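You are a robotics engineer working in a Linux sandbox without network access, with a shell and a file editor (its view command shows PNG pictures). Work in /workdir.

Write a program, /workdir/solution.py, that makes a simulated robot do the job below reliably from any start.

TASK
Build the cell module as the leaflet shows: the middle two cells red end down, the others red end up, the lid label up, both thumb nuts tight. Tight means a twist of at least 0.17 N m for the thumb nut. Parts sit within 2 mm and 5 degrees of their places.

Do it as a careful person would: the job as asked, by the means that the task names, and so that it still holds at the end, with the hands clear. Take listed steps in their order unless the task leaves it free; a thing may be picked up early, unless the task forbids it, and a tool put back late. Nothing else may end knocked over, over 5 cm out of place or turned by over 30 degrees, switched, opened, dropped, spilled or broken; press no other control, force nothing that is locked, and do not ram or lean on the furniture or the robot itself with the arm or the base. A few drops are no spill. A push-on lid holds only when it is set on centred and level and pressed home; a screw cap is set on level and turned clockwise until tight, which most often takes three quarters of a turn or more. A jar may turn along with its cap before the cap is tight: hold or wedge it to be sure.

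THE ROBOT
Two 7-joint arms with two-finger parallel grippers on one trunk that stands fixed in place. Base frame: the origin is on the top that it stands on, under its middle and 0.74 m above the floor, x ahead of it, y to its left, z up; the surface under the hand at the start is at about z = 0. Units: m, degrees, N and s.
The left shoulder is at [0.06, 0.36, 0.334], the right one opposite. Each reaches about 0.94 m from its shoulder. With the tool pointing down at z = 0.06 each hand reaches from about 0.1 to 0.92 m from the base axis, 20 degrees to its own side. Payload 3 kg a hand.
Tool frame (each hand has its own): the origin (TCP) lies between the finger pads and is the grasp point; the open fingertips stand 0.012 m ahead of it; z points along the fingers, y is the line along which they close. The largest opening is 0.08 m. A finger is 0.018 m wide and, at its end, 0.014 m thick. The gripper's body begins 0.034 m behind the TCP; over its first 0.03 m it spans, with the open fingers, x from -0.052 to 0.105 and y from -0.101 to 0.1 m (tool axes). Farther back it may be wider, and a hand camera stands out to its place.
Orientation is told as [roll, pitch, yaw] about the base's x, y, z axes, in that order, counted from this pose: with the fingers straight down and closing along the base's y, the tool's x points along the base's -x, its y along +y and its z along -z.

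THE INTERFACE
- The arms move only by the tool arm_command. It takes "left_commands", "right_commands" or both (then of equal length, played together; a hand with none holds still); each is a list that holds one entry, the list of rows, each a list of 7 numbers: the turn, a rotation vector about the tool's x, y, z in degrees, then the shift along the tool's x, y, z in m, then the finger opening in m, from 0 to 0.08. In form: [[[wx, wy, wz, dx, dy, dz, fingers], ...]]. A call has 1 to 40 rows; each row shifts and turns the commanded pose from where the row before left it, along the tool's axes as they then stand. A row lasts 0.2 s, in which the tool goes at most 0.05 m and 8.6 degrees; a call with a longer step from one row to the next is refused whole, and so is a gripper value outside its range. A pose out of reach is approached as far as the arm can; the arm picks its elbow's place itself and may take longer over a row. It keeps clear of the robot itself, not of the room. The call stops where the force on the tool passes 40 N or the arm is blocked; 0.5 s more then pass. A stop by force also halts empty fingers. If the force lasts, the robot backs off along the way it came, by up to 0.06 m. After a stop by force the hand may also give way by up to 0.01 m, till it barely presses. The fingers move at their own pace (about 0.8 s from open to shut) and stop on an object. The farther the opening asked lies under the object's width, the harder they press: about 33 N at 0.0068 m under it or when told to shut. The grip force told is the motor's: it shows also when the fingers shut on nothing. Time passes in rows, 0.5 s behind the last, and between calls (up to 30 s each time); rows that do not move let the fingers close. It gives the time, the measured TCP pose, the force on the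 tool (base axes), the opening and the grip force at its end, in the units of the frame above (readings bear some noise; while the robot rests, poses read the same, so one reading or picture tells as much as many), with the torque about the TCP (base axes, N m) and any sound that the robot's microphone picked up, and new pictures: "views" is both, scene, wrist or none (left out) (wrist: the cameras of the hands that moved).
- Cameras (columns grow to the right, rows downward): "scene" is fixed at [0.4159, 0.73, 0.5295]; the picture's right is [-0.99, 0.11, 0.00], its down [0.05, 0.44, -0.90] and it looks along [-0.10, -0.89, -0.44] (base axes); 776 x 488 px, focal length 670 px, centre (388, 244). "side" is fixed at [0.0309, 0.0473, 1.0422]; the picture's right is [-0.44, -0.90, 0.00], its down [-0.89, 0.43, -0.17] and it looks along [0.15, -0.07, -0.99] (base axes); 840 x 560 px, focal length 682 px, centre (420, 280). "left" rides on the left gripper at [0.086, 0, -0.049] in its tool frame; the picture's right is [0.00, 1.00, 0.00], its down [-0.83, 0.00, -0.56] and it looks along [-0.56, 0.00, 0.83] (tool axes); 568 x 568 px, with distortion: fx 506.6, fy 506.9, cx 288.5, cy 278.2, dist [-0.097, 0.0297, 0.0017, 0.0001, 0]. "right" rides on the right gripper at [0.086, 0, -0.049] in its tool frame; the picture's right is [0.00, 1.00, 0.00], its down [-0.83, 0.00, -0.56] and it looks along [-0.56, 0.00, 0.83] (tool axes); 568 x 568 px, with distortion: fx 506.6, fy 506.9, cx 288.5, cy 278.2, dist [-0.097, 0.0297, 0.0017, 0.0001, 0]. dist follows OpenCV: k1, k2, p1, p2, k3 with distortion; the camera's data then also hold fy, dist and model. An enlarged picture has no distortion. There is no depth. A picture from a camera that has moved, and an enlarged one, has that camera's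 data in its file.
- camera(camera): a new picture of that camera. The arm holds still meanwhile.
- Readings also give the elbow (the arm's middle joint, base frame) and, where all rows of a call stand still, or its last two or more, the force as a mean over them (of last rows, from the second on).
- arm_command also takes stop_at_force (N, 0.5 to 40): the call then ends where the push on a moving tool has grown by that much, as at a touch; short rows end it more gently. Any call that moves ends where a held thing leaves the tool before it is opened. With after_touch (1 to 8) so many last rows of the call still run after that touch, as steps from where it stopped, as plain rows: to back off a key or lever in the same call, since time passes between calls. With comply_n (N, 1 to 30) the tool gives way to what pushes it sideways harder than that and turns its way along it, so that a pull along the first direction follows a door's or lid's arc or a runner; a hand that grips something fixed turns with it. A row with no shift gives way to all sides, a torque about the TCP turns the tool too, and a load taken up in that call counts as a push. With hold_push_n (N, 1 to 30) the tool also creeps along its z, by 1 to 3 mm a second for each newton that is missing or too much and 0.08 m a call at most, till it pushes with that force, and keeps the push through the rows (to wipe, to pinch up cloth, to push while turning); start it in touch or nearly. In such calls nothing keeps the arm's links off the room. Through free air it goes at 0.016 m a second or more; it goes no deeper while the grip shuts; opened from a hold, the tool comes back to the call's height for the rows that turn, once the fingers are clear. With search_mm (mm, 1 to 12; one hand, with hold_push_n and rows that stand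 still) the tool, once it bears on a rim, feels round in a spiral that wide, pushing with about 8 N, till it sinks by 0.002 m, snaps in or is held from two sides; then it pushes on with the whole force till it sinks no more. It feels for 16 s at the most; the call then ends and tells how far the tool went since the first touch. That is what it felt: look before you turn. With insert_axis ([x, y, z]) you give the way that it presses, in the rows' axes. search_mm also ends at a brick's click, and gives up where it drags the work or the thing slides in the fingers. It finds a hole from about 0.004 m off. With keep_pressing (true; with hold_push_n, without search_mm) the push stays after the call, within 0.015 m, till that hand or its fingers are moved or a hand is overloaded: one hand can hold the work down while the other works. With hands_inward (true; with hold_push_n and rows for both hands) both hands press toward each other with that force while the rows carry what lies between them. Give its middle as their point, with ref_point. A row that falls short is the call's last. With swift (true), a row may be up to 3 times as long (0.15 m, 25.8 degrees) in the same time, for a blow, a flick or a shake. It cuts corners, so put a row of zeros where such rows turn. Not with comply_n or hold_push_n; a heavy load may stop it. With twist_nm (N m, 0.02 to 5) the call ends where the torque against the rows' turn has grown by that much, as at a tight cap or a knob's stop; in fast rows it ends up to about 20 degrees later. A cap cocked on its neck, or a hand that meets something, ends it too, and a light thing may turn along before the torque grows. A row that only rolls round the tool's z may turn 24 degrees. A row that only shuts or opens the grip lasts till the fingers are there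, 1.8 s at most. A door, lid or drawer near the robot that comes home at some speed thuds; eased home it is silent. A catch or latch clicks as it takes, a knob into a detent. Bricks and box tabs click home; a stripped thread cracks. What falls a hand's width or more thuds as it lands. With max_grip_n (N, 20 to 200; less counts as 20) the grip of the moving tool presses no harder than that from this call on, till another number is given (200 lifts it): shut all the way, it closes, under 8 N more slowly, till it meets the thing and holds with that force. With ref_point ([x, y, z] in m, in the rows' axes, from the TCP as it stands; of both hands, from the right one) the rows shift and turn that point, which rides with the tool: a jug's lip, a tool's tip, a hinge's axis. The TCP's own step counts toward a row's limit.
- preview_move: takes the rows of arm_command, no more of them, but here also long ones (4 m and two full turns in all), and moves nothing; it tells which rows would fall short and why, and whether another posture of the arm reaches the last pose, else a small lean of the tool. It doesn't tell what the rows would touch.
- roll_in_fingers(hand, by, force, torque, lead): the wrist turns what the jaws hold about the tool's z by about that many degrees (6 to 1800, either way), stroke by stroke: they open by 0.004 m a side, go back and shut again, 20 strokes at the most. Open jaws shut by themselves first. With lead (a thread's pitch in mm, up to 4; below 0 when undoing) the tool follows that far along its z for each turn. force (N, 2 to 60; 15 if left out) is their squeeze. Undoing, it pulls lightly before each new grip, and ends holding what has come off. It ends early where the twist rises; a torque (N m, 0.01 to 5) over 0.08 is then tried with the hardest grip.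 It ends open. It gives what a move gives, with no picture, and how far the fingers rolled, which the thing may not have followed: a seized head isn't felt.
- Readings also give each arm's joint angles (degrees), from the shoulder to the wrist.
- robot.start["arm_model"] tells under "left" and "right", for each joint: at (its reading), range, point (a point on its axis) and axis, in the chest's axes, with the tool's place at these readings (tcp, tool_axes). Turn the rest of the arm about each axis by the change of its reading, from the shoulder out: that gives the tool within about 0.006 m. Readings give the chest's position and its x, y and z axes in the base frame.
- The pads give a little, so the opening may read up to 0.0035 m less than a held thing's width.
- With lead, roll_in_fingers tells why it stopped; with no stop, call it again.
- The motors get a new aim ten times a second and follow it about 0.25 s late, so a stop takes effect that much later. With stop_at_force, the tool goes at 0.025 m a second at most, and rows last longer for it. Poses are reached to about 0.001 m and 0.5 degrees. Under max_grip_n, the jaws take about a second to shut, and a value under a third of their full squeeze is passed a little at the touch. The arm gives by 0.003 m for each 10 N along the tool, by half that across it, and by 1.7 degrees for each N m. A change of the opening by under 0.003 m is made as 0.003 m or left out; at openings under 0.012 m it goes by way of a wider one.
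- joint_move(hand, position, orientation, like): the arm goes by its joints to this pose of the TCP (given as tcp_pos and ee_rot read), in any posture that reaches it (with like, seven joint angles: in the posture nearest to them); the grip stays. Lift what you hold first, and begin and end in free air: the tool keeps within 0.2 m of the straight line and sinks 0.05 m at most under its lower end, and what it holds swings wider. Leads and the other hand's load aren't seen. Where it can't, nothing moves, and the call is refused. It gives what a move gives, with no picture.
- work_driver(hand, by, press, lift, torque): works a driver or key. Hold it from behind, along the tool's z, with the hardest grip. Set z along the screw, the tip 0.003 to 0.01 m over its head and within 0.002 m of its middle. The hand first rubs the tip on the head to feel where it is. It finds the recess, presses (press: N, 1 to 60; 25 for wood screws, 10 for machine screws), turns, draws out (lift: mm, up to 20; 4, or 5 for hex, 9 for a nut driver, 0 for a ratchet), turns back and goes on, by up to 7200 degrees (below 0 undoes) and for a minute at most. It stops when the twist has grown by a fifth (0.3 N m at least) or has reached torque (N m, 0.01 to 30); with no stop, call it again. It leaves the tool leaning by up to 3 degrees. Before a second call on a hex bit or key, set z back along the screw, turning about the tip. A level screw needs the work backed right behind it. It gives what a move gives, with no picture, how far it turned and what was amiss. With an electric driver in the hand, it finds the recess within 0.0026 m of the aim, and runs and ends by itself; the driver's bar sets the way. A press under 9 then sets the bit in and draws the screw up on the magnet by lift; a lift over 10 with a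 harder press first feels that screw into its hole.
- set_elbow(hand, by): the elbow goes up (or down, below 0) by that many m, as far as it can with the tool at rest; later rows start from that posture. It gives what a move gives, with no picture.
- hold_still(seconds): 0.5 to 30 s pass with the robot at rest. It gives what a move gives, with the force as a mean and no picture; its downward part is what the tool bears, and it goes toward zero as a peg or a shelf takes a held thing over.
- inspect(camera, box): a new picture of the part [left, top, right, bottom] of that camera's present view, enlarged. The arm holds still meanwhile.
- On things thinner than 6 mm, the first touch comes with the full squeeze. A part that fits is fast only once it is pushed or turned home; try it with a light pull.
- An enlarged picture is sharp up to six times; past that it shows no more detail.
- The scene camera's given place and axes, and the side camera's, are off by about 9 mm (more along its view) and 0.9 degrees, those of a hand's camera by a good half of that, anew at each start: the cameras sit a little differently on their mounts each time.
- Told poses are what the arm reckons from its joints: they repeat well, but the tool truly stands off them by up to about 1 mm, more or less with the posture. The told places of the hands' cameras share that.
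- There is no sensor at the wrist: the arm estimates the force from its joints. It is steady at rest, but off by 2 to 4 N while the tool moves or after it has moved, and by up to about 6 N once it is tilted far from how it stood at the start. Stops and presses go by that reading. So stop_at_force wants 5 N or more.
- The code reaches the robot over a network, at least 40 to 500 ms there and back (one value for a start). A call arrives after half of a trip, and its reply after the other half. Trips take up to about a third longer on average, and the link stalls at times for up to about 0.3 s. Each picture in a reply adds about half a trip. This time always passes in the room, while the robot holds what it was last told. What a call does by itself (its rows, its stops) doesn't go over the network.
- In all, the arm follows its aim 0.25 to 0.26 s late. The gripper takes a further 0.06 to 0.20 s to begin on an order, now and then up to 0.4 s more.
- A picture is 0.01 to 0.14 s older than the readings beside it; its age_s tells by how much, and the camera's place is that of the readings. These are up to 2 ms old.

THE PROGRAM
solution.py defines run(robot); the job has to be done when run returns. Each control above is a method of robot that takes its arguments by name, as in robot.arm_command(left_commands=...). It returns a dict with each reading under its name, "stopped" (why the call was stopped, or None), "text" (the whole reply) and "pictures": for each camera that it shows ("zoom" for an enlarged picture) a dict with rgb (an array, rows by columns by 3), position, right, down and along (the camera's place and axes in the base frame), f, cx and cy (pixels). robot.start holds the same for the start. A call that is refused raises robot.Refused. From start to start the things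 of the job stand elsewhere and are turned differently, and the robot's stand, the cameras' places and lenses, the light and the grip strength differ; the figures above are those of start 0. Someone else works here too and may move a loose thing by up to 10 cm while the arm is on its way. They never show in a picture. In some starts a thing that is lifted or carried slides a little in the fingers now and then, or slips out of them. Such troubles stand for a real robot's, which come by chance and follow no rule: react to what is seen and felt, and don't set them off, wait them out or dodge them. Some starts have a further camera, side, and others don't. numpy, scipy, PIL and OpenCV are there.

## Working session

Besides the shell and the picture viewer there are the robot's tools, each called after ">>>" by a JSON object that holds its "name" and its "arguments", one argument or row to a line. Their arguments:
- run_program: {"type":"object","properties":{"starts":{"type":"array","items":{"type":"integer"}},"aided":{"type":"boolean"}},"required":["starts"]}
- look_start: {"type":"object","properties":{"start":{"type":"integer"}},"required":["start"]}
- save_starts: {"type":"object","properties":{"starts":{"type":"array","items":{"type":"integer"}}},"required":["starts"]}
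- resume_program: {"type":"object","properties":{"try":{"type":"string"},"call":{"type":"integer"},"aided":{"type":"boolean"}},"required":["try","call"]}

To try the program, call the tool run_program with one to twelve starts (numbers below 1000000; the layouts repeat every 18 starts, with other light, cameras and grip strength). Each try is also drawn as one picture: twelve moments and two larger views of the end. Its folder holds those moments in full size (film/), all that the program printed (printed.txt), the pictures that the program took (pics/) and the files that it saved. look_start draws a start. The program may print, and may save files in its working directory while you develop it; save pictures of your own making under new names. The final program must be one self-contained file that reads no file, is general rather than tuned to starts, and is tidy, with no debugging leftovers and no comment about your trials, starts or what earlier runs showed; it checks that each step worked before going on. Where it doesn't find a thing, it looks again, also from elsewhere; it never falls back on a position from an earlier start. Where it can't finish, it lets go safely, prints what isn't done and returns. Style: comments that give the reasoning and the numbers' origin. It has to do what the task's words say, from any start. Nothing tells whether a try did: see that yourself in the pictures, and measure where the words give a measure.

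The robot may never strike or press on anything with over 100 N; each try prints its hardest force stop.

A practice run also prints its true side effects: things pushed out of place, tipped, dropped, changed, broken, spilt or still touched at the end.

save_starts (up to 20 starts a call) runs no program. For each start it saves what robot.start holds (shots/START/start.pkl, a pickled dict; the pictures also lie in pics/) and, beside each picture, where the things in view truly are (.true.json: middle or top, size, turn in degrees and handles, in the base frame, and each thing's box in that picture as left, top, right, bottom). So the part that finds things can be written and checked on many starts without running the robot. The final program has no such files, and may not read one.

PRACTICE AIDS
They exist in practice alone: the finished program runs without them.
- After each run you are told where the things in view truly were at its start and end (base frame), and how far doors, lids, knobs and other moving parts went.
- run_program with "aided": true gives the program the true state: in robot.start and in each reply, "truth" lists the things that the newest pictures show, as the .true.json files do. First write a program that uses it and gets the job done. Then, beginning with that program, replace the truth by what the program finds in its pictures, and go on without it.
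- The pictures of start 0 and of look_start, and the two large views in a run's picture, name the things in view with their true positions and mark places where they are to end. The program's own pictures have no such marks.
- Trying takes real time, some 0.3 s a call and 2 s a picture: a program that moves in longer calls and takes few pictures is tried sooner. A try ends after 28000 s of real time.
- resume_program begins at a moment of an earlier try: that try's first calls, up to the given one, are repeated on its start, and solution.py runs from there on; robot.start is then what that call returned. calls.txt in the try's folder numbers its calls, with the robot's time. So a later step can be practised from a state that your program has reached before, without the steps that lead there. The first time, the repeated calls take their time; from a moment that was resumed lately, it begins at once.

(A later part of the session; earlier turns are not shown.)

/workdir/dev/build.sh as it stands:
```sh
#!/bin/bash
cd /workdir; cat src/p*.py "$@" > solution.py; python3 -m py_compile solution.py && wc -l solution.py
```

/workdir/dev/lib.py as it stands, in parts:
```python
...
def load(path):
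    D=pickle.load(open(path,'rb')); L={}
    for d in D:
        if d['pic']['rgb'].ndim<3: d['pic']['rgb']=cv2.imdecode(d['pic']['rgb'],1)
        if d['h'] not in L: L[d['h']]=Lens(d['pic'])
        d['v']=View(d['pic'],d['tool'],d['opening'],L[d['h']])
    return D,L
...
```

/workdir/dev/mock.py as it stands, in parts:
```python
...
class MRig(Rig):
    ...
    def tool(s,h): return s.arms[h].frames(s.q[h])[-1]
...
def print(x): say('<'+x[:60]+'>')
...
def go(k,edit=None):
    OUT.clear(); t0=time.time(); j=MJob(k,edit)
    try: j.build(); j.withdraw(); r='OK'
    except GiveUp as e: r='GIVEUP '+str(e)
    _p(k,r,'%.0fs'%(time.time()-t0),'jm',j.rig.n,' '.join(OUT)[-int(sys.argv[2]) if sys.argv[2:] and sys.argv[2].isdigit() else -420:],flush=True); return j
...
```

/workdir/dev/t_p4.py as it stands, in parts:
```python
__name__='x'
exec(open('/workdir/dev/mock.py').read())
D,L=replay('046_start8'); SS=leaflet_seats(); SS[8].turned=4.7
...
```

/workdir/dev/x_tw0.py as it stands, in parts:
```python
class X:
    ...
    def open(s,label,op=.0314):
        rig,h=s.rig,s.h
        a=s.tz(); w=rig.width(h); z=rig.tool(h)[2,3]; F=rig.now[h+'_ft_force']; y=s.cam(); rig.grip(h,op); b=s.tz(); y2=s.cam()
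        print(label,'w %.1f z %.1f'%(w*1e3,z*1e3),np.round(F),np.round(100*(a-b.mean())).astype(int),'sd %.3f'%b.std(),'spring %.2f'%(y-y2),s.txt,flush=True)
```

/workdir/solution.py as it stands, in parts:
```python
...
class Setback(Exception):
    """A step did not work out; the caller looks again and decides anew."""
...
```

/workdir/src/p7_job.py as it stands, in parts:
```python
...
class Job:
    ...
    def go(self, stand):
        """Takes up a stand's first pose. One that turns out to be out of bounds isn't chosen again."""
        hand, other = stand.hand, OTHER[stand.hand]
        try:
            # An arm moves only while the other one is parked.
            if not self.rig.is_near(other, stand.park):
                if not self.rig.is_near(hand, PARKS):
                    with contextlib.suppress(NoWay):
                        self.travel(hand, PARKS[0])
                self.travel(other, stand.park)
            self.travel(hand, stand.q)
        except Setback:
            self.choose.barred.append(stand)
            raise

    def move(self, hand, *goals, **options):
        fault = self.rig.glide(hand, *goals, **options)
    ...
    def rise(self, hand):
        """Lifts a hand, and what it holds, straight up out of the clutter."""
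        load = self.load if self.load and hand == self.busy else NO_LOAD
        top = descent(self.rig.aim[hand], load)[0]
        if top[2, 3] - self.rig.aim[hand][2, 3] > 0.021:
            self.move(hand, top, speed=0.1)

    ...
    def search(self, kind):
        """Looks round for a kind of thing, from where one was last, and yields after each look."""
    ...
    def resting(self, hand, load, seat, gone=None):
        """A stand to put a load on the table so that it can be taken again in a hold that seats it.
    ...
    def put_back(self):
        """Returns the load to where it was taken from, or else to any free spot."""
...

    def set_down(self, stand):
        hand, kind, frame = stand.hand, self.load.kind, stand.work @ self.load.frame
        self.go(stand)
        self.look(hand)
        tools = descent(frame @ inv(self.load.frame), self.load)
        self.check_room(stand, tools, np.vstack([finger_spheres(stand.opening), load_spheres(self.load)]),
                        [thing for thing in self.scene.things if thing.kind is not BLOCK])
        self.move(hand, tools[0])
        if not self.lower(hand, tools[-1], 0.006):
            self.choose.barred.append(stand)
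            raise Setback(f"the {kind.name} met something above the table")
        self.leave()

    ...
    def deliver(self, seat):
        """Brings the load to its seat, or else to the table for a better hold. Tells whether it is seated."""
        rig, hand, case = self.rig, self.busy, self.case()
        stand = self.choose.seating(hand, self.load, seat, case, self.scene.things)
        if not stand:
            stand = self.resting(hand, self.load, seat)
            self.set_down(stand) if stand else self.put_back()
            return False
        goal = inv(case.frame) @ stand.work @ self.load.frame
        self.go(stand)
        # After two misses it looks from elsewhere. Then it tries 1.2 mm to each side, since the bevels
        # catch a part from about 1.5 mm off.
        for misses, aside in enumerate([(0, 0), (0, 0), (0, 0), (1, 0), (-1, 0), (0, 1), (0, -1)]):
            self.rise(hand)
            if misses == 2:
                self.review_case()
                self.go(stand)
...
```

View /workdir/v/m.png

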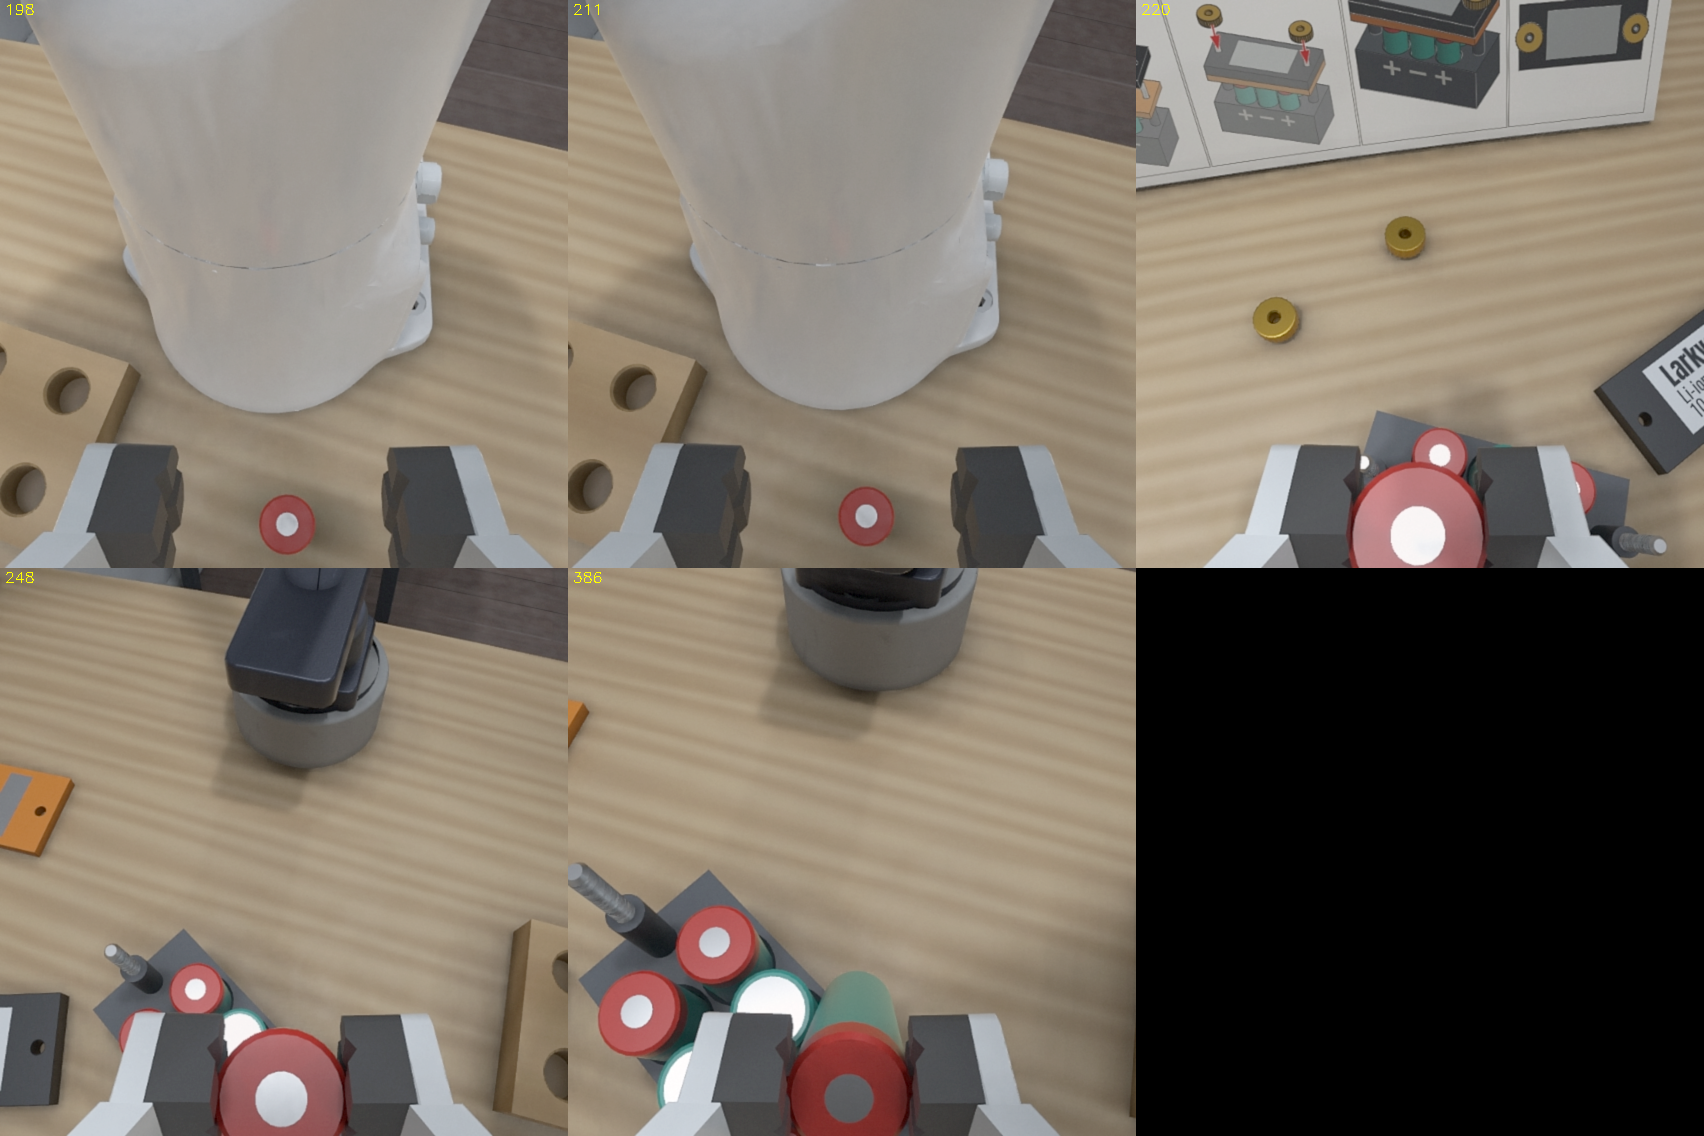

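```bash
cd /workdir; python3 - <<'E'
import glob,re,collections
R=collections.defaultdict(list)
for f in sorted(glob.glob('runs/0[234]*/log.txt')):
    cur=None
    for l in open(f):
        m=re.search(r'PICK (cell[UDL]).* lean (-?\d+)',l)
        if 'PICK' in l: cur=[m[1],int(m[2]),0,f[5:-8]] if m else None
        if cur and 'lower False' in l: cur[2]+=1
        if cur and '  sits' in l: R[(cur[0],cur[1])].append((cur[2],cur[3])); cur=None
for k in sorted(R): print(k,len(R[k]),[x for x in R[k] if x[0]][:8])
E
for s in 954065 126018; do awk '{print $4}' runs/048_start$s/calls.txt | sort | uniq -c | tr '\n' ' '; echo; done
```

```text
('cellD', -10) 2 []
('cellD', 0) 129 [(1, '031_start69'), (1, '033_start87'), (1, '033_start87')]
('cellD', 20) 5 []
('cellL', -20) 11 []
('cellL', -10) 10 []
('cellU', -20) 9 []
('cellU', -10) 13 []
('cellU', -1) 1 []
('cellU', 0) 216 [(2, '028_start36'), (6, '028_start44'), (1, '029_start47'), (5, '046_start8')]
('cellU', 1) 1 []
('cellU', 10) 7 []
('cellU', 20) 7 []
('cellU', 30) 6 []
('cellU', 50) 3 [(4, '033_start82')]
('cellU', 60) 7 [(6, '028_start48')]
    391 arm_command      79 camera      80 hold_still     102 joint_move       4 preview_move 
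    284 arm_command      67 camera      68 hold_still     106 joint_move       4 preview_move 
```

```bash
cd /workdir; python3 - <<'E'
def sub(f,a,b):
    s=open(f).read(); assert s.count(a)==1,(f,a,s.count(a)); open(f,'w').write(s.replace(a,b))
J='src/p7_job.py'
sub(J,'''            stand = self.resting(hand, self.load, seat)
            self.set_down(stand) if stand else self.put_back()
            return False
''','''            self.put_aside(seat)
            return False
''')
sub(J,'''            self.choose.barred.append(stand)
            raise Setback(f"{seat.name} does not go in")''','''            self.choose.barred.append(stand)
            self.rise(hand)
            self.put_aside(seat)      # it may sit otherwise in the fingers than the camera can tell
            raise Setback(f"{seat.name} does not go in")''')
sub(J,'''    def set_down(self, stand):''','''    def put_aside(self, seat):
        """Puts the load down where it can be taken in a better hold, or else back."""
        if stand := self.resting(self.busy, self.load, seat):
            self.set_down(stand)
        else:
            self.put_back()

    def set_down(self, stand):''')
E
dev/build.sh; awk 'length>120' solution.py; cat > dev/t_miss.py <<'E'
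__name__='x'
exec(open('/workdir/dev/mock.py').read())
def edit(j):
    low=j.lower; n={}
    def lower(h,tool,within):
        s=j.seats[len(j.done)]; r=low(h,tool,within)
        if (tool@j.load.frame)[2,3]>.05 and s.name in ('cell 1','cell 6','the plate','the lid','nut 1'):
            n[s.name]=n.get(s.name,0)+1; return n[s.name]>7
        return r
    j.lower=lower
for k in eval(sys.argv[1]): go(k,edit)
E
timeout 280 python3 dev/t_miss.py "[1,8]" 900 & timeout 280 python3 dev/t_miss.py "[10,17]" 900; wait
```

```text
2468 solution.py
1 OK 16s jm 113 (noblock) r:D SET <cell 1: cell 1 does not go in; trying again> r:D x r:D l:U/60 r:U/-10 r:U r:U SET <cell 6: cell 6 does not go in; trying again> r:U l:plate SET <the plate: the plate does not go in; trying again> l:plate x l:lid x x x SET x <the lid: the lid does not go in; trying again> r:lid r:nut SET <nut 1: nut 1 does not go in; trying again> l:nut r:nut
8 OK 21s jm 97 r:D SET <cell 1: cell 1 does not go in; trying again> r:D r:D r:U/-20 r:U r:U l:U SET <cell 6: cell 6 does not go in; trying again> l:U PUSHl(-8,5) l:plate@-30 x x SET <the plate: the plate does not go in; trying again> l:plate@-15 l:lid SET <the lid: the lid does not go in; trying again> l:lid l:nut SET <nut 1: nut 1 does not go in; trying again> l:nut DRAG(-5,0,0) l:nut/-10 l:nut
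10 OK 42s jm 94 (noblock) r:D x SET X X X X X X X X X X X X X X X <cell 1: no free way was found; trying again> r:D l:U/50 r:U/-20 r:U r:U SET <cell 6: cell 6 does not go in; trying again> r:U x x l:plate SET <the plate: the plate does not go in; trying again> l:plate l:lid SET <the lid: the lid does not go in; trying again> r:lid r:nut SET <nut 1: nut 1 does not go in; trying again> r:nut r:nut
17 OK 22s jm 85 r:D SET <cell 1: cell 1 does not go in; trying again> r:D/20 r:D r:U/30 r:U/10 r:U r:U/20 SET <cell 6: cell 6 does not go in; trying again> r:U DRAG(4,-8,0) r:plate/40 r:plate/20@-6 SET x <the plate: the plate does not go in; trying again> r:plate/10 r:lid/10 SET <the lid: the lid does not go in; trying again> r:lid@-15 r:nut SET <nut 1: nut 1 does not go in; trying again> r:nut DRAG(2,-4,0) r:nut/10 r:nut
```

```bash
cd /workdir; python3 -m pyflakes solution.py 2>&1 | head; python3 - <<'E'
import ast,re,collections
s=open('solution.py').read(); t=ast.parse(s)
words=collections.Counter(re.findall(r'\w+',s))
for n in ast.walk(t):
    if isinstance(n,(ast.FunctionDef,ast.ClassDef)) and words[n.name]<2 and not n.name.startswith('__'): print('unused',n.name)
for n in t.body:
    if isinstance(n,ast.Assign):
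        for x in ast.walk(n.targets[0]):
            if isinstance(x,ast.Name) and words[x.id]<2: print('unused',x.id)
    if isinstance(n,(ast.Import,ast.ImportFrom)):
        for a in n.names:
            if words[a.asname or a.name]<2: print('unused import',a.name)
E
grep -n -i -E "trial|start [0-9]|earlier run|debug|todo|print\(" solution.py; grep -n -E "#|\"\"\"" src/p1_arm.py | cut -c1-150; sed -n '/    def fetch/,/    def resting/p' solution.py
```

```text
python3.13: No module named pyflakes
1137:            others, trials = self.beside(None, held), []
1147:                        trials.append(self.home_in(view, rough.thing, others, 0.01))
1148:            best = max(trials, key=lambda match: match.score * match.support, default=None)
2358:                print(f"{what}: {setback}; trying again")
2466:            print(f"Giving up: {reason}.")
2468:    print(f"Not done: {', '.join(left)}." if left else "The module is built and both nuts are tight.")
3:# ---------------------------------------------------------------- the arms' kinematics and shape
5:# Modified Denavit-Hartenberg rows (a, d, alpha) that reproduce robot.start["arm_model"].
10:# The readings count some joints the other way round and two of them from another zero.
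16:    """A row of spheres (x, y, z, radius) from a to b."""
20:# Spheres round each link in its own frame, from the shoulder to the tool (which the seventh link
21:# rides with). The hand's follow the task's figures and the pictures of it.
40:    """Fingers 18 mm wide and 14 mm thick whose tips stand 12 mm ahead of the TCP."""
51:    """Joint angles are kept in the links' own counting, in radians, one posture to a row."""
58:        # The left arm is the right one's mirror image; these axes are the links' sideways ones.
71:        """The poses of the first six links and of the tool."""
79:        """Centres for each posture, radii, and the link that each sphere belongs to."""
87:        """All postures for tool poses and angles of the last joint: shape (..., 4, 7), NaN if none.
91:        """
118:        """The angle to the nearest joint limit."""
122:        """The postures that the least joint motion leads to from q, for a tool pose close by."""
135:# ---------------------------------------------------------------- the room, and ways through it
139:    """A box with rounded-on padding; with no size along some axes it is a rod or a ball."""
168:# The trunk, measured in the pictures: its round foot, the bracket on it, the mast and the head.
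173:CLUTTER = 0.115      # all loose things lie lower: the posts, the tallest, reach 0.1025
174:# Kept free round the links and round the hand's body; then toward the robot's body and its other arm,
175:# where the arm's own control would halt or refuse a move.
182:    """Finds postures and joint paths for one arm while the other one stands still."""
185:        # Nothing is known of what is behind the robot, so the arms stay out of there.
201:        """Room left round the hand alone, which needs no posture to be known."""
208:        """Room left round the links and the hand, for each posture; below 0 means too close."""
213:        # Links that are three joints apart can meet, and so can the hand and the forearm's thick end.
221:        """Cost and posture at the first pose from which the tool can go on through the others.
224:        """
227:        # From a wrist that is turned right over, the arm's own control may find no way back.
236:        # The arm is at ease with the elbow over the line from shoulder to wrist, far from its limits.
251:        """Postures from start to goal that are joined by free straight joint moves, or None.
254:        """
272:        """The plain ways: straight on, over a raised midpoint, or up, across and down."""
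282:        """Two random trees grow toward each other; the path found is then pulled taut."""
    def fetch(self, seat):
        """Takes a part for a seat. If no hold on it can seat it, it is first moved to where one can."""
        case, choose, hands = self.case(), self.choose, self.hands

        def agrees(thing):
            """1 for a thing that is the right way up, 0 for one on its side, -1 for one upside down."""
            return round(at_rest(thing.kind, thing.frame, 0).frame[2, 2] * seat.frame[2, 2])

        if self.misses > 1 and seat.kind.name in self.last_seen:      # it may not lie as it seems to
            self.misses = 0
            self.examine(seat.kind, self.last_seen[seat.kind.name])
        # A part that has fallen onto the case comes first, since it is in the way.
        parts = [part for part in self.scene.all(seat.kind.name)
                 if part.perched and np.linalg.norm((part.place - case.place)[:2]) < 0.07]
        parts = parts or sorted(self.find(seat.kind, lambda thing: (thing.kind is NUT or agrees(thing) >= 0)
                                          and np.linalg.norm(thing.place - case.place) < 0.8), key=agrees, reverse=True)
        for part in parts:
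            if stand := choose.direct(hands, part, seat, case):
                return self.pick(part, stand)
        # The best move makes the part ready for its seat; failing that, one may at least free it a little.
        gains = (lambda part, case: choose.direct(hands, part, seat, case),
                 lambda part, case: choose.can_hold(hands, part, seat),
                 lambda part, case: choose.can_hold(hands, part))
        for gain, part in itertools.product(gains, parts):
            if gain(part, case):
                continue
            slides = not is_upright_cell(part)
            if plan := (slides or part.perched) and choose.dragging(hands, part, lambda moved: gain(moved, case)):
                return self.drag(part, *plan)
            if stand := choose.picking(hands, part, seat, lambda hand, load: self.resting(hand, load, seat, part)):
                return self.pick(part, stand)
            if plan := slides and choose.pushing(hands, part, lambda moved: gain(moved, case)):
                return self.push(part, *plan)
            if self.shift_case(lambda moved: gain(part, moved) and self.suits(moved)):
                return None
        for part in parts:
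            if not self.is_examined(part.place):
                return self.examine(part.kind, part.place)
        if not any(map(self.make_way, parts)):
            self.unbar(f"no hand can take a part for {seat.name}")
        return None

    def make_way(self, part):
        """Moves the nearest thing that can be moved out of the hand's way to a part. Tells whether it did."""
        def gap(thing):
            return thing.distance(part.place[None])[0]

        keep_out = [box(part.place, part.place, 0.11)]
        for other in sorted(self.scene.beside(part)[1:], key=gap):
            if gap(other) > 0.08 or other.kind is BLOCK or is_upright_cell(other) and other.frame[2, 2] < 0:
                continue      # the block is no part of the job, and a cell can't stand on its button
            if other.kind.name == "case":
                if self.shift_case(self.suits, keep_out):
                    return True
            elif plan := self.choose.dragging(self.hands, other, partial(self.choose.can_hold, self.hands), keep_out):
                self.drag(other, *plan)
                return True
        return False

    def resting(self, hand, load, seat, gone=None):
```

```bash
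cd /workdir; dev/build.sh; cp solution.py bak/solution_049.py; cp -r src bak/src_049; md5sum solution.py
```

```text
2468 solution.py
1ae462faec6df8994271affe9706a0bd  solution.py
```

>>> {"name": "run_program", "arguments": {
  "starts": [90066,144175,234032,306213,378034,450251,522163,594244,666062,774056,882065,990018]
}}

```text
start 90066: the program ran to its end; ended at 1004 s after 553 calls; force stops 0; side effects: none; picture: runs/049_start90066/film.png
truly, at the start (base frame, m): cell case middle [0.1, 0.119, 0.051], turned 11.0 degrees; battery cell middle [0.119, 0.26, 0.035], turned 8.0 degrees; battery cell middle [0.243, 0.172, 0.041], turned -88.0 degrees; battery cell middle [0.291, 0.224, 0.041], turned -88.0 degrees; battery cell middle [0.245, 0.122, 0.041], turned -88.0 degrees; battery cell middle [0.293, 0.174, 0.041], turned -88.0 degrees; battery cell middle [0.401, 0.112, 0.035], turned -79.0 degrees; contact plate middle [0.183, -0.183, 0.004], turned -93.0 degrees; module lid middle [0.326, -0.216, 0.006], turned -103.0 degrees; thumb nut middle [0.268, 0.066, 0.007], turned 179.0 degrees; thumb nut middle [0.394, 0.023, 0.007], turned -71.0 degrees; leaflet middle [0.546, -0.013, 0.133], turned -86.0 degrees; cell block middle [0.268, 0.173, 0.012], turned -88.0 degrees
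truly, at the end (base frame, m): cell case middle [0.213, -0.011, 0.051], turned 5.0 degrees; battery cell middle [0.237, 0.003, 0.039], turned 28.0 degrees; battery cell middle [0.189, -0.026, 0.039], turned -174.0 degrees; battery cell middle [0.213, 0.001, 0.039], turned 157.0 degrees; battery cell middle [0.214, -0.024, 0.039], turned -128.0 degrees; battery cell middle [0.188, -0.001, 0.039], turned 157.0 degrees; battery cell middle [0.24, -0.022, 0.039], turned -75.0 degrees; contact plate middle [0.213, -0.012, 0.078], turned -175.0 degrees; module lid middle [0.214, -0.012, 0.088], turned -176.0 degrees; thumb nut middle [0.262, -0.007, 0.1], turned -71.0 degrees; thumb nut middle [0.165, -0.015, 0.1], turned -135.0 degrees
nut 2: a move was stopped: stopped in row 4 (right hand): the held thing left the tool; the commanded pose is now the measured one; trying again
The module is built and both nuts are tight.

start 144175: the program ran to its end; ended at 1042 s after 631 calls; force stops 0; side effects: none; picture: runs/049_start144175/film.png
truly, at the start (base frame, m): cell case middle [0.222, -0.132, 0.051], turned -78.0 degrees; battery cell middle [0.116, 0.168, 0.035], turned -179.0 degrees; battery cell middle [0.304, 0.19, 0.041], turned -89.0 degrees; battery cell middle [0.353, 0.241, 0.041], turned -89.0 degrees; battery cell middle [0.305, 0.14, 0.041], turned -89.0 degrees; battery cell middle [0.354, 0.191, 0.041], turned -89.0 degrees; battery cell middle [0.429, 0.07, 0.035], turned 151.0 degrees; contact plate middle [0.186, 0.042, 0.004], turned -48.0 degrees; module lid middle [0.32, -0.068, 0.006], turned -100.0 degrees; thumb nut middle [0.4, -0.011, 0.007], turned -85.0 degrees; thumb nut middle [0.41, -0.139, 0.007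], turned 59.0 degrees; leaflet middle [0.571, -0.086, 0.133], turned -93.0 degrees; cell block middle [0.329, 0.191, 0.012], turned -89.0 degrees
truly, at the end (base frame, m): cell case middle [0.221, -0.132, 0.051], turned -85.0 degrees; battery cell middle [0.231, -0.106, 0.039], turned -129.0 degrees; battery cell middle [0.235, -0.156, 0.039], turned -28.0 degrees; battery cell middle [0.233, -0.131, 0.039], turned -155.0 degrees; battery cell middle [0.208, -0.133, 0.039], turned -129.0 degrees; battery cell middle [0.21, -0.158, 0.039], turned -139.0 degrees; battery cell middle [0.206, -0.108, 0.039], turned 65.0 degrees; contact plate middle [0.221, -0.133, 0.078], turned -85.0 degrees; module lid middle [0.22, -0.132, 0.088], turned -85.0 degrees; thumb nut middle [0.217, -0.083, 0.1], turned -92.0 degrees; thumb nut middle [0.225, -0.181, 0.1], turned -26.0 degrees
cell 2: a move was stopped: stopped in row 6 (left hand): the held thing left the tool; the commanded pose is now the measured one; trying again
cell 3: a move was stopped: stopped in row 4 (left hand): the held thing left the tool; the commanded pose is now the measured one; trying again
cell 3: a move was stopped: stopped in row 4 (left hand): the held thing left the tool; the commanded pose is now the measured one; trying again
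the plate: a move was stopped: stopped in row 4 (left hand): the held thing left the tool; the commanded pose is now the measured one; trying again
nut 1: the fingers met something on the way to the nut; trying again
The module is built and both nuts are tight.

start 234032: the program ran to its end; ended at 774 s after 477 calls; force stops 0; side effects: none; picture: runs/049_start234032/film.png
truly, at the start (base frame, m): cell case middle [0.221, -0.041, 0.051], turned -25.0 degrees; battery cell middle [0.118, 0.224, 0.035], turned 122.0 degrees; battery cell middle [0.307, 0.155, 0.041], turned -87.0 degrees; battery cell middle [0.355, 0.207, 0.041], turned -87.0 degrees; battery cell middle [0.309, 0.105, 0.041], turned -87.0 degrees; battery cell middle [0.357, 0.157, 0.041], turned -87.0 degrees; battery cell middle [0.415, 0.053, 0.035], turned -81.0 degrees; contact plate middle [0.196, -0.209, 0.004], turned 103.0 degrees; module lid middle [0.406, -0.232, 0.006], turned -54.0 degrees; thumb nut middle [0.396, -0.035, 0.007], turned 147.0 degrees; thumb nut middle [0.424, -0.104, 0.007], turned -7.0 degrees; leaflet middle [0.582, 0.107, 0.133], turned -87.0 degrees; cell block middle [0.332, 0.156, 0.012], turned -87.0 degrees
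truly, at the end (base frame, m): cell case middle [0.233, -0.034, 0.051], turned -44.0 degrees; battery cell middle [0.26, -0.043, 0.039], turned 154.0 degrees; battery cell middle [0.243, -0.061, 0.039], turned -162.0 degrees; battery cell middle [0.242, -0.025, 0.039], turned -101.0 degrees; battery cell middle [0.225, -0.043, 0.039], turned -132.0 degrees; battery cell middle [0.207, -0.025, 0.039], turned -177.0 degrees; battery cell middle [0.224, -0.007, 0.039], turned -125.0 degrees; contact plate middle [0.233, -0.034, 0.078], turned 136.0 degrees; module lid middle [0.233, -0.034, 0.088], turned -44.0 degrees; thumb nut middle [0.198, 0.0, 0.1], turned -105.0 degrees; thumb nut middle [0.269, -0.068, 0.1], turned -35.0 degrees
The module is built and both nuts are tight.

start 306213: the program ran to its end; ended at 1072 s after 573 calls; force stops 0; side effects: none; picture: runs/049_start306213/film.png
truly, at the start (base frame, m): cell case middle [0.121, 0.099, 0.051], turned 83.0 degrees; battery cell middle [0.26, 0.306, 0.01], turned -166.0 degrees; battery cell middle [0.262, 0.18, 0.041], turned -91.0 degrees; battery cell middle [0.313, 0.229, 0.041], turned -91.0 degrees; battery cell middle [0.261, 0.13, 0.041], turned -91.0 degrees; battery cell middle [0.312, 0.179, 0.041], turned -91.0 degrees; battery cell middle [0.402, 0.049, 0.035], turned 111.0 degrees; contact plate middle [0.262, -0.034, 0.004], turned -80.0 degrees; module lid middle [0.26, -0.19, 0.006], turned -121.0 degrees; thumb nut middle [0.319, 0.071, 0.007], turned 78.0 degrees; thumb nut middle [0.347, -0.103, 0.007], turned -49.0 degrees; leaflet middle [0.542, 0.061, 0.133], turned -89.0 degrees; cell block middle [0.287, 0.18, 0.012], turned -91.0 degrees
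truly, at the end (base frame, m): cell case middle [0.118, 0.1, 0.051], turned 76.0 degrees; battery cell middle [0.124, 0.072, 0.039], turned -118.0 degrees; battery cell middle [0.136, 0.121, 0.039], turned -105.0 degrees; battery cell middle [0.129, 0.097, 0.039], turned -151.0 degrees; battery cell middle [0.106, 0.103, 0.039], turned -91.0 degrees; battery cell middle [0.111, 0.127, 0.039], turned -16.0 degrees; battery cell middle [0.1, 0.079, 0.039], turned 156.0 degrees; contact plate middle [0.117, 0.101, 0.078], turned -104.0 degrees; module lid middle [0.117, 0.1, 0.088], turned 76.0 degrees; thumb nut middle [0.13, 0.147, 0.1], turned 153.0 degrees; thumb nut middle [0.106, 0.052, 0.1], turned 39.0 degrees
cell 6: the cell is not in the fingers; trying again
The module is built and both nuts are tight.

start 378034: the program ran to its end; ended at 1108 s after 560 calls; force stops 0; side effects: none; picture: runs/049_start378034/film.png
truly, at the start (base frame, m): cell case middle [0.127, 0.056, 0.051], turned 80.0 degrees; battery cell middle [0.389, 0.294, 0.035], turned -13.0 degrees; battery cell middle [0.31, 0.162, 0.041], turned -90.0 degrees; battery cell middle [0.36, 0.212, 0.041], turned -90.0 degrees; battery cell middle [0.31, 0.112, 0.041], turned -90.0 degrees; battery cell middle [0.36, 0.162, 0.041], turned -90.0 degrees; battery cell middle [0.448, -0.03, 0.035], turned -118.0 degrees; contact plate middle [0.148, -0.089, 0.004], turned 137.0 degrees; module lid middle [0.37, -0.178, 0.006], turned -14.0 degrees; thumb nut middle [0.35, -0.071, 0.007], turned -6.0 degrees; thumb nut middle [0.362, 0.029, 0.007], turned -78.0 degrees; leaflet middle [0.591, -0.017, 0.133], turned -91.0 degrees; cell block middle [0.335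, 0.162, 0.012], turned -90.0 degrees
truly, at the end (base frame, m): cell case middle [0.127, 0.056, 0.051], turned 79.0 degrees; battery cell middle [0.145, 0.078, 0.039], turned 20.0 degrees; battery cell middle [0.11, 0.034, 0.039], turned -71.0 degrees; battery cell middle [0.115, 0.059, 0.039], turned -147.0 degrees; battery cell middle [0.14, 0.054, 0.039], turned -71.0 degrees; battery cell middle [0.135, 0.029, 0.039], turned -42.0 degrees; battery cell middle [0.12, 0.083, 0.039], turned -115.0 degrees; contact plate middle [0.127, 0.056, 0.078], turned -101.0 degrees; module lid middle [0.128, 0.056, 0.088], turned -101.0 degrees; thumb nut middle [0.137, 0.104, 0.1], turned -42.0 degrees; thumb nut middle [0.118, 0.008, 0.1], turned -78.0 degrees
the lid: the lid is not in the fingers; trying again
The module is built and both nuts are tight.

start 450251: the program ran to its end; ended at 994 s after 515 calls; force stops 0; side effects: none; picture: runs/049_start450251/film.png
truly, at the start (base frame, m): cell case middle [0.336, -0.642, 0.051], turned -104.0 degrees; battery cell middle [0.116, -0.155, 0.035], turned 87.0 degrees; battery cell middle [0.28, -0.251, 0.041], turned -85.0 degrees; battery cell middle [0.325, -0.197, 0.041], turned -85.0 degrees; battery cell middle [0.284, -0.3, 0.041], turned -85.0 degrees; battery cell middle [0.329, -0.246, 0.041], turned -85.0 degrees; battery cell middle [0.3, -0.368, 0.035], turned 51.0 degrees; contact plate middle [0.174, -0.452, 0.004], turned 111.0 degrees; module lid middle [0.096, -0.634, 0.006], turned 96.0 degrees; thumb nut middle [0.299, -0.424, 0.007], turned -159.0 degrees; thumb nut middle [0.302, -0.506, 0.007], turned -94.0 degrees; leaflet middle [0.524, -0.526, 0.133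], turned -94.0 degrees; cell block middle [0.304, -0.248, 0.012], turned -85.0 degrees
truly, at the end (base frame, m): cell case middle [0.337, -0.641, 0.051], turned -110.0 degrees; battery cell middle [0.334, -0.613, 0.039], turned 22.0 degrees; battery cell middle [0.34, -0.669, 0.039], turned 134.0 degrees; battery cell middle [0.325, -0.637, 0.039], turned 120.0 degrees; battery cell middle [0.349, -0.646, 0.039], turned -166.0 degrees; battery cell middle [0.317, -0.661, 0.039], turned -135.0 degrees; battery cell middle [0.358, -0.622, 0.039], turned -60.0 degrees; contact plate middle [0.338, -0.642, 0.078], turned 70.0 degrees; module lid middle [0.337, -0.642, 0.088], turned -110.0 degrees; thumb nut middle [0.354, -0.595, 0.1], turned -80.0 degrees; thumb nut middle [0.32, -0.687, 0.1], turned -144.0 degrees
The module is built and both nuts are tight.

start 522163: the program ran to its end; ended at 823 s after 509 calls; force stops 0; side effects: none; picture: runs/049_start522163/film.png
truly, at the start (base frame, m): cell case middle [0.233, 0.019, 0.051], turned 60.0 degrees; battery cell middle [0.179, 0.401, 0.035], turned 109.0 degrees; battery cell middle [0.149, 0.227, 0.041], turned -91.0 degrees; battery cell middle [0.201, 0.276, 0.041], turned -91.0 degrees; battery cell middle [0.148, 0.177, 0.041], turned -91.0 degrees; battery cell middle [0.199, 0.226, 0.041], turned -91.0 degrees; battery cell middle [0.318, 0.165, 0.035], turned 133.0 degrees; contact plate middle [0.127, -0.189, 0.004], turned 92.0 degrees; module lid middle [0.266, -0.123, 0.006], turned -72.0 degrees; thumb nut middle [0.357, 0.102, 0.007], turned 99.0 degrees; thumb nut middle [0.391, 0.018, 0.007], turned 173.0 degrees; leaflet middle [0.558, 0.021, 0.133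], turned -95.0 degrees; cell block middle [0.174, 0.227, 0.012], turned -91.0 degrees
truly, at the end (base frame, m): cell case middle [0.242, 0.012, 0.051], turned 40.0 degrees; battery cell middle [0.253, 0.038, 0.039], turned -120.0 degrees; battery cell middle [0.231, -0.013, 0.039], turned -36.0 degrees; battery cell middle [0.233, 0.022, 0.039], turned -111.0 degrees; battery cell middle [0.25, 0.003, 0.039], turned -128.0 degrees; battery cell middle [0.269, 0.019, 0.039], turned -51.0 degrees; battery cell middle [0.215, 0.005, 0.039], turned 114.0 degrees; contact plate middle [0.242, 0.012, 0.078], turned 40.0 degrees; module lid middle [0.242, 0.012, 0.088], turned 40.0 degrees; thumb nut middle [0.204, -0.019, 0.1], turned -133.0 degrees; thumb nut middle [0.279, 0.044, 0.1], turned -50.0 degrees
The module is built and both nuts are tight.

start 594244: the program ran to its end; ended at 1072 s after 577 calls; force stops 0; side effects: none; picture: runs/049_start594244/film.png
truly, at the start (base frame, m): cell case middle [0.191, 0.069, 0.051], turned -26.0 degrees; battery cell middle [0.189, 0.398, 0.035], turned 66.0 degrees; battery cell middle [0.146, 0.238, 0.041], turned -108.0 degrees; battery cell middle [0.209, 0.27, 0.041], turned -108.0 degrees; battery cell middle [0.131, 0.19, 0.041], turned -108.0 degrees; battery cell middle [0.194, 0.223, 0.041], turned -108.0 degrees; battery cell middle [0.32, 0.202, 0.035], turned -162.0 degrees; contact plate middle [0.17, -0.088, 0.004], turned -9.0 degrees; module lid middle [0.337, -0.167, 0.006], turned 65.0 degrees; thumb nut middle [0.357, 0.152, 0.007], turned 129.0 degrees; thumb nut middle [0.373, -0.021, 0.007], turned 29.0 degrees; leaflet middle [0.55, 0.057, 0.133], turned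 -95.0 degrees
truly, at the end (base frame, m): cell case middle [0.191, 0.069, 0.051], turned -34.0 degrees; battery cell middle [0.219, 0.065, 0.039], turned 169.0 degrees; battery cell middle [0.163, 0.072, 0.039], turned -96.0 degrees; battery cell middle [0.198, 0.079, 0.039], turned 173.0 degrees; battery cell middle [0.184, 0.058, 0.039], turned -127.0 degrees; battery cell middle [0.177, 0.093, 0.039], turned -96.0 degrees; battery cell middle [0.205, 0.045, 0.039], turned 105.0 degrees; contact plate middle [0.19, 0.068, 0.078], turned -34.0 degrees; module lid middle [0.191, 0.068, 0.088], turned 147.0 degrees; thumb nut middle [0.15, 0.096, 0.1], turned 94.0 degrees; thumb nut middle [0.232, 0.042, 0.1], turned 20.0 degrees
the plate: the plate is not where it was; trying again
the plate: the plate is not where it was; trying again
The module is built and both nuts are tight.

start 666062: the program ran to its end; ended at 1094 s after 645 calls; force stops 0; side effects: none; picture: runs/049_start666062/film.png
truly, at the start (base frame, m): cell case middle [0.269, -0.01, 0.051], turned 0.0 degrees; battery cell middle [0.185, 0.287, 0.035], turned -9.0 degrees; battery cell middle [0.285, 0.199, 0.041], turned -100.0 degrees; battery cell middle [0.343, 0.24, 0.041], turned -100.0 degrees; battery cell middle [0.277, 0.15, 0.041], turned -100.0 degrees; battery cell middle [0.335, 0.191, 0.041], turned -100.0 degrees; battery cell middle [0.468, 0.132, 0.035], turned 45.0 degrees; contact plate middle [0.127, -0.212, 0.004], turned -33.0 degrees; module lid middle [0.285, -0.169, 0.006], turned -157.0 degrees; thumb nut middle [0.304, 0.077, 0.007], turned 98.0 degrees; thumb nut middle [0.399, -0.023, 0.007], turned -148.0 degrees; leaflet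 middle [0.61, 0.048, 0.133], turned -90.0 degrees; cell block middle [0.31, 0.195, 0.012], turned -100.0 degrees
truly, at the end (base frame, m): cell case middle [0.277, -0.002, 0.051], turned -15.0 degrees; battery cell middle [0.304, 0.004, 0.039], turned -44.0 degrees; battery cell middle [0.256, 0.017, 0.039], turned -100.0 degrees; battery cell middle [0.274, -0.014, 0.039], turned -132.0 degrees; battery cell middle [0.281, 0.011, 0.039], turned 109.0 degrees; battery cell middle [0.298, -0.021, 0.039], turned -160.0 degrees; battery cell middle [0.249, -0.007, 0.039], turned 61.0 degrees; contact plate middle [0.276, -0.002, 0.078], turned -15.0 degrees; module lid middle [0.277, -0.002, 0.088], turned 165.0 degrees; thumb nut middle [0.324, -0.014, 0.1], turned 146.0 degrees; thumb nut middle [0.23, 0.011, 0.1], turned -19.0 degrees
cell 6: a move was stopped: stopped in row 6 (right hand): the held thing left the tool; the commanded pose is now the measured one; trying again
The module is built and both nuts are tight.

start 774056: the program ran to its end; ended at 1278 s after 680 calls; force stops 0; side effects: none; picture: runs/049_start774056/film.png
truly, at the start (base frame, m): cell case middle [0.141, 0.173, 0.051], turned 55.0 degrees; battery cell middle [0.409, 0.198, 0.035], turned -104.0 degrees; battery cell middle [0.268, 0.124, 0.041], turned -86.0 degrees; battery cell middle [0.314, 0.177, 0.041], turned -86.0 degrees; battery cell middle [0.271, 0.074, 0.041], turned -86.0 degrees; battery cell middle [0.318, 0.128, 0.041], turned -86.0 degrees; battery cell middle [0.4, 0.151, 0.035], turned 102.0 degrees; contact plate middle [0.271, -0.112, 0.004], turned 123.0 degrees; module lid middle [0.327, -0.264, 0.006], turned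 162.0 degrees; thumb nut middle [0.363, -0.041, 0.007], turned 61.0 degrees; thumb nut middle [0.369, -0.142, 0.007], turned -118.0 degrees; leaflet middle [0.588, -0.049, 0.133], turned -101.0 degrees
truly, at the end (base frame, m): cell case middle [0.141, 0.124, 0.051], turned 7.0 degrees; battery cell middle [0.167, 0.115, 0.039], turned -38.0 degrees; battery cell middle [0.118, 0.109, 0.039], turned -94.0 degrees; battery cell middle [0.14, 0.137, 0.039], turned 147.0 degrees; battery cell middle [0.143, 0.112, 0.039], turned -109.0 degrees; battery cell middle [0.115, 0.134, 0.039], turned -64.0 degrees; battery cell middle [0.164, 0.14, 0.039], turned -99.0 degrees; contact plate middle [0.141, 0.124, 0.078], turned -173.0 degrees; module lid middle [0.141, 0.124, 0.088], turned -173.0 degrees; thumb nut middle [0.092, 0.119, 0.1], turned 120.0 degrees; thumb nut middle [0.19, 0.13, 0.1], turned -81.0 degrees
cell 5: a move was stopped: stopped in row 4 (right hand): the held thing left the tool; the commanded pose is now the measured one; trying again
The module is built and both nuts are tight.

start 882065: the program ran to its end; ended at 818 s after 505 calls; force stops 0; side effects: none; picture: runs/049_start882065/film.png
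truly, at the start (base frame, m): cell case middle [0.174, -0.067, 0.051], turned 115.0 degrees; battery cell middle [0.253, 0.255, 0.035], turned 67.0 degrees; battery cell middle [0.332, 0.154, 0.041], turned -86.0 degrees; battery cell middle [0.378, 0.208, 0.041], turned -86.0 degrees; battery cell middle [0.335, 0.104, 0.041], turned -86.0 degrees; battery cell middle [0.382, 0.158, 0.041], turned -86.0 degrees; battery cell middle [0.438, 0.103, 0.035], turned -104.0 degrees; contact plate middle [0.151, -0.229, 0.004], turned -41.0 degrees; module lid middle [0.304, -0.202, 0.006], turned 73.0 degrees; thumb nut middle [0.317, -0.07, 0.007], turned 51.0 degrees; thumb nut middle [0.407, -0.169, 0.007], turned -100.0 degrees; leaflet middle [0.592, -0.008, 0.133], turned -97.0 degrees; cell block middle [0.357, 0.156, 0.012], turned -86.0 degrees
truly, at the end (base frame, m): cell case middle [0.167, -0.068, 0.051], turned 105.0 degrees; battery cell middle [0.161, -0.096, 0.039], turned -83.0 degrees; battery cell middle [0.172, -0.041, 0.039], turned -160.0 degrees; battery cell middle [0.178, -0.065, 0.039], turned -131.0 degrees; battery cell middle [0.154, -0.072, 0.039], turned -131.0 degrees; battery cell middle [0.148, -0.047, 0.039], turned 154.0 degrees; battery cell middle [0.185, -0.089, 0.039], turned -73.0 degrees; contact plate middle [0.166, -0.068, 0.078], turned -75.0 degrees; module lid middle [0.166, -0.068, 0.088], turned 105.0 degrees; thumb nut middle [0.154, -0.021, 0.1], turned 156.0 degrees; thumb nut middle [0.18, -0.116, 0.1], turned -135.0 degrees
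The module is built and both nuts are tight.

start 990018: the program ran to its end; ended at 1082 s after 602 calls; force stops 0; side effects: none; picture: runs/049_start990018/film.png
truly, at the start (base frame, m): cell case middle [0.132, -0.04, 0.051], turned 8.0 degrees; battery cell middle [0.066, 0.198, 0.035], turned 142.0 degrees; battery cell middle [0.205, 0.134, 0.041], turned -79.0 degrees; battery cell middle [0.245, 0.192, 0.041], turned -79.0 degrees; battery cell middle [0.215, 0.085, 0.041], turned -79.0 degrees; battery cell middle [0.255, 0.143, 0.041], turned -79.0 degrees; battery cell middle [0.256, -0.024, 0.035], turned 134.0 degrees; contact plate middle [0.136, -0.18, 0.004], turned -8.0 degrees; module lid middle [0.259, -0.279, 0.006], turned -173.0 degrees; thumb nut middle [0.301, -0.192, 0.007], turned -126.0 degrees; thumb nut middle [0.328, -0.05, 0.007], turned -87.0 degrees; leaflet middle [0.546, -0.005, 0.133], turned -99.0 degrees
truly, at the end (base frame, m): cell case middle [0.179, -0.049, 0.051], turned 3.0 degrees; battery cell middle [0.204, -0.035, 0.039], turned -109.0 degrees; battery cell middle [0.154, -0.038, 0.039], turned -91.0 degrees; battery cell middle [0.178, -0.037, 0.039], turned -61.0 degrees; battery cell middle [0.18, -0.062, 0.039], turned -166.0 degrees; battery cell middle [0.205, -0.06, 0.039], turned -137.0 degrees; battery cell middle [0.155, -0.063, 0.039], turned 16.0 degrees; contact plate middle [0.179, -0.049, 0.078], turned 3.0 degrees; module lid middle [0.179, -0.049, 0.088], turned -177.0 degrees; thumb nut middle [0.228, -0.046, 0.1], turned 142.0 degrees; thumb nut middle [0.131, -0.052, 0.1], turned 37.0 degrees
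The module is built and both nuts are tight.
```

```bash
cd /workdir; rm -f v/m.png; python3 dev/verify.py 049; md5sum solution.py; python3 - <<'E'
import numpy as np
# true end places of batch 049 (case x, y, heading; cells; plate; lid; nuts), mm and degrees
R={90066:((213,-11,5),[(237,3),(189,-26),(213,1),(214,-24),(188,-1),(240,-22)],(213,-12,-175),(214,-12,-176),[(262,-7),(165,-15)]),
144175:((221,-132,-85),[(231,-106),(235,-156),(233,-131),(208,-133),(210,-158),(206,-108)],(221,-133,-85),(220,-132,-85),[(217,-83),(225,-181)]),
234032:((233,-34,-44),[(260,-43),(243,-61),(242,-25),(225,-43),(207,-25),(224,-7)],(233,-34,136),(233,-34,-44),[(198,0),(269,-68)]),
306213:((118,100,76),[(124,72),(136,121),(129,97),(106,103),(111,127),(100,79)],(117,101,-104),(117,100,76),[(130,147),(106,52)]),
378034:((127,56,79),[(145,78),(110,34),(115,59),(140,54),(135,29),(120,83)],(127,56,-101),(128,56,-101),[(137,104),(118,8)]),
450251:((337,-641,-110),[(334,-613),(340,-669),(325,-637),(349,-646),(317,-661),(358,-622)],(338,-642,70),(337,-642,-110),[(354,-595),(320,-687)]),
522163:((242,12,40),[(253,38),(231,-13),(233,22),(250,3),(269,19),(215,5)],(242,12,40),(242,12,40),[(204,-19),(279,44)]),
594244:((191,69,-34),[(219,65),(163,72),(198,79),(184,58),(177,93),(205,45)],(190,68,-34),(191,68,147),[(150,96),(232,42)]),
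666062:((277,-2,-15),[(304,4),(256,17),(274,-14),(281,11),(298,-21),(249,-7)],(276,-2,-15),(277,-2,165),[(324,-14),(230,11)]),
774056:((141,124,7),[(167,115),(118,109),(140,137),(143,112),(115,134),(164,140)],(141,124,-173),(141,124,-173),[(92,119),(190,130)]),
882065:((167,-68,105),[(161,-96),(172,-41),(178,-65),(154,-72),(148,-47),(185,-89)],(166,-68,-75),(166,-68,105),[(154,-21),(180,-116)]),
990018:((179,-49,3),[(204,-35),(154,-38),(178,-37),(180,-62),(205,-60),(155,-63)],(179,-49,3),(179,-49,-177),[(228,-46),(131,-52)])}
P=np.array([(x,y) for x in(0,-25,25) for y in(-12.5,12.5)]);N=np.array([(-49,0),(49,0)])
for k,(c,cells,p,l,n) in R.items():
    a=np.radians(c[2]);M=np.array([[np.cos(a),-np.sin(a)],[np.sin(a),np.cos(a)]]);loc=lambda q:(np.array(q)-c[:2])@M
    d=lambda q,S:max(np.linalg.norm(S-x,axis=1).min() for x in loc(q))
    print(k,'cells %.1f nuts %.1f plate %.1f lid %.1f'%(d(cells,P),d(n,N),np.linalg.norm(loc(p[:2])),np.linalg.norm(loc(l[:2]))),'turn',[(x[2]-c[2]+90)%180-90 for x in(p,l)])
E
```

```text
1ae462faec6df8994271affe9706a0bd  solution.py
90066 cells 1.2 nuts 0.9 plate 1.0 lid 1.4 turn [0, -1]
144175 cells 0.7 nuts 0.3 plate 1.0 lid 1.0 turn [0, 0]
234032 cells 0.9 nuts 0.8 plate 0.0 lid 0.0 turn [0, 0]
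306213 cells 1.1 nuts 0.6 plate 1.4 lid 1.0 turn [0, 0]
378034 cells 1.0 nuts 0.7 plate 0.0 lid 1.0 turn [0, 0]
450251 cells 0.8 nuts 0.2 plate 1.4 lid 1.0 turn [0, 0]
522163 cells 1.1 nuts 0.7 plate 0.0 lid 0.0 turn [0, 0]
594244 cells 0.7 nuts 0.6 plate 1.4 lid 1.0 turn [0, 1]
666062 cells 1.2 nuts 0.8 plate 1.0 lid 0.0 turn [0, 0]
774056 cells 0.8 nuts 1.0 plate 0.0 lid 0.0 turn [0, 0]
882065 cells 1.2 nuts 0.7 plate 1.0 lid 1.0 turn [0, 0]
990018 cells 0.7 nuts 1.0 plate 0.0 lid 0.0 turn [0, 0]
```

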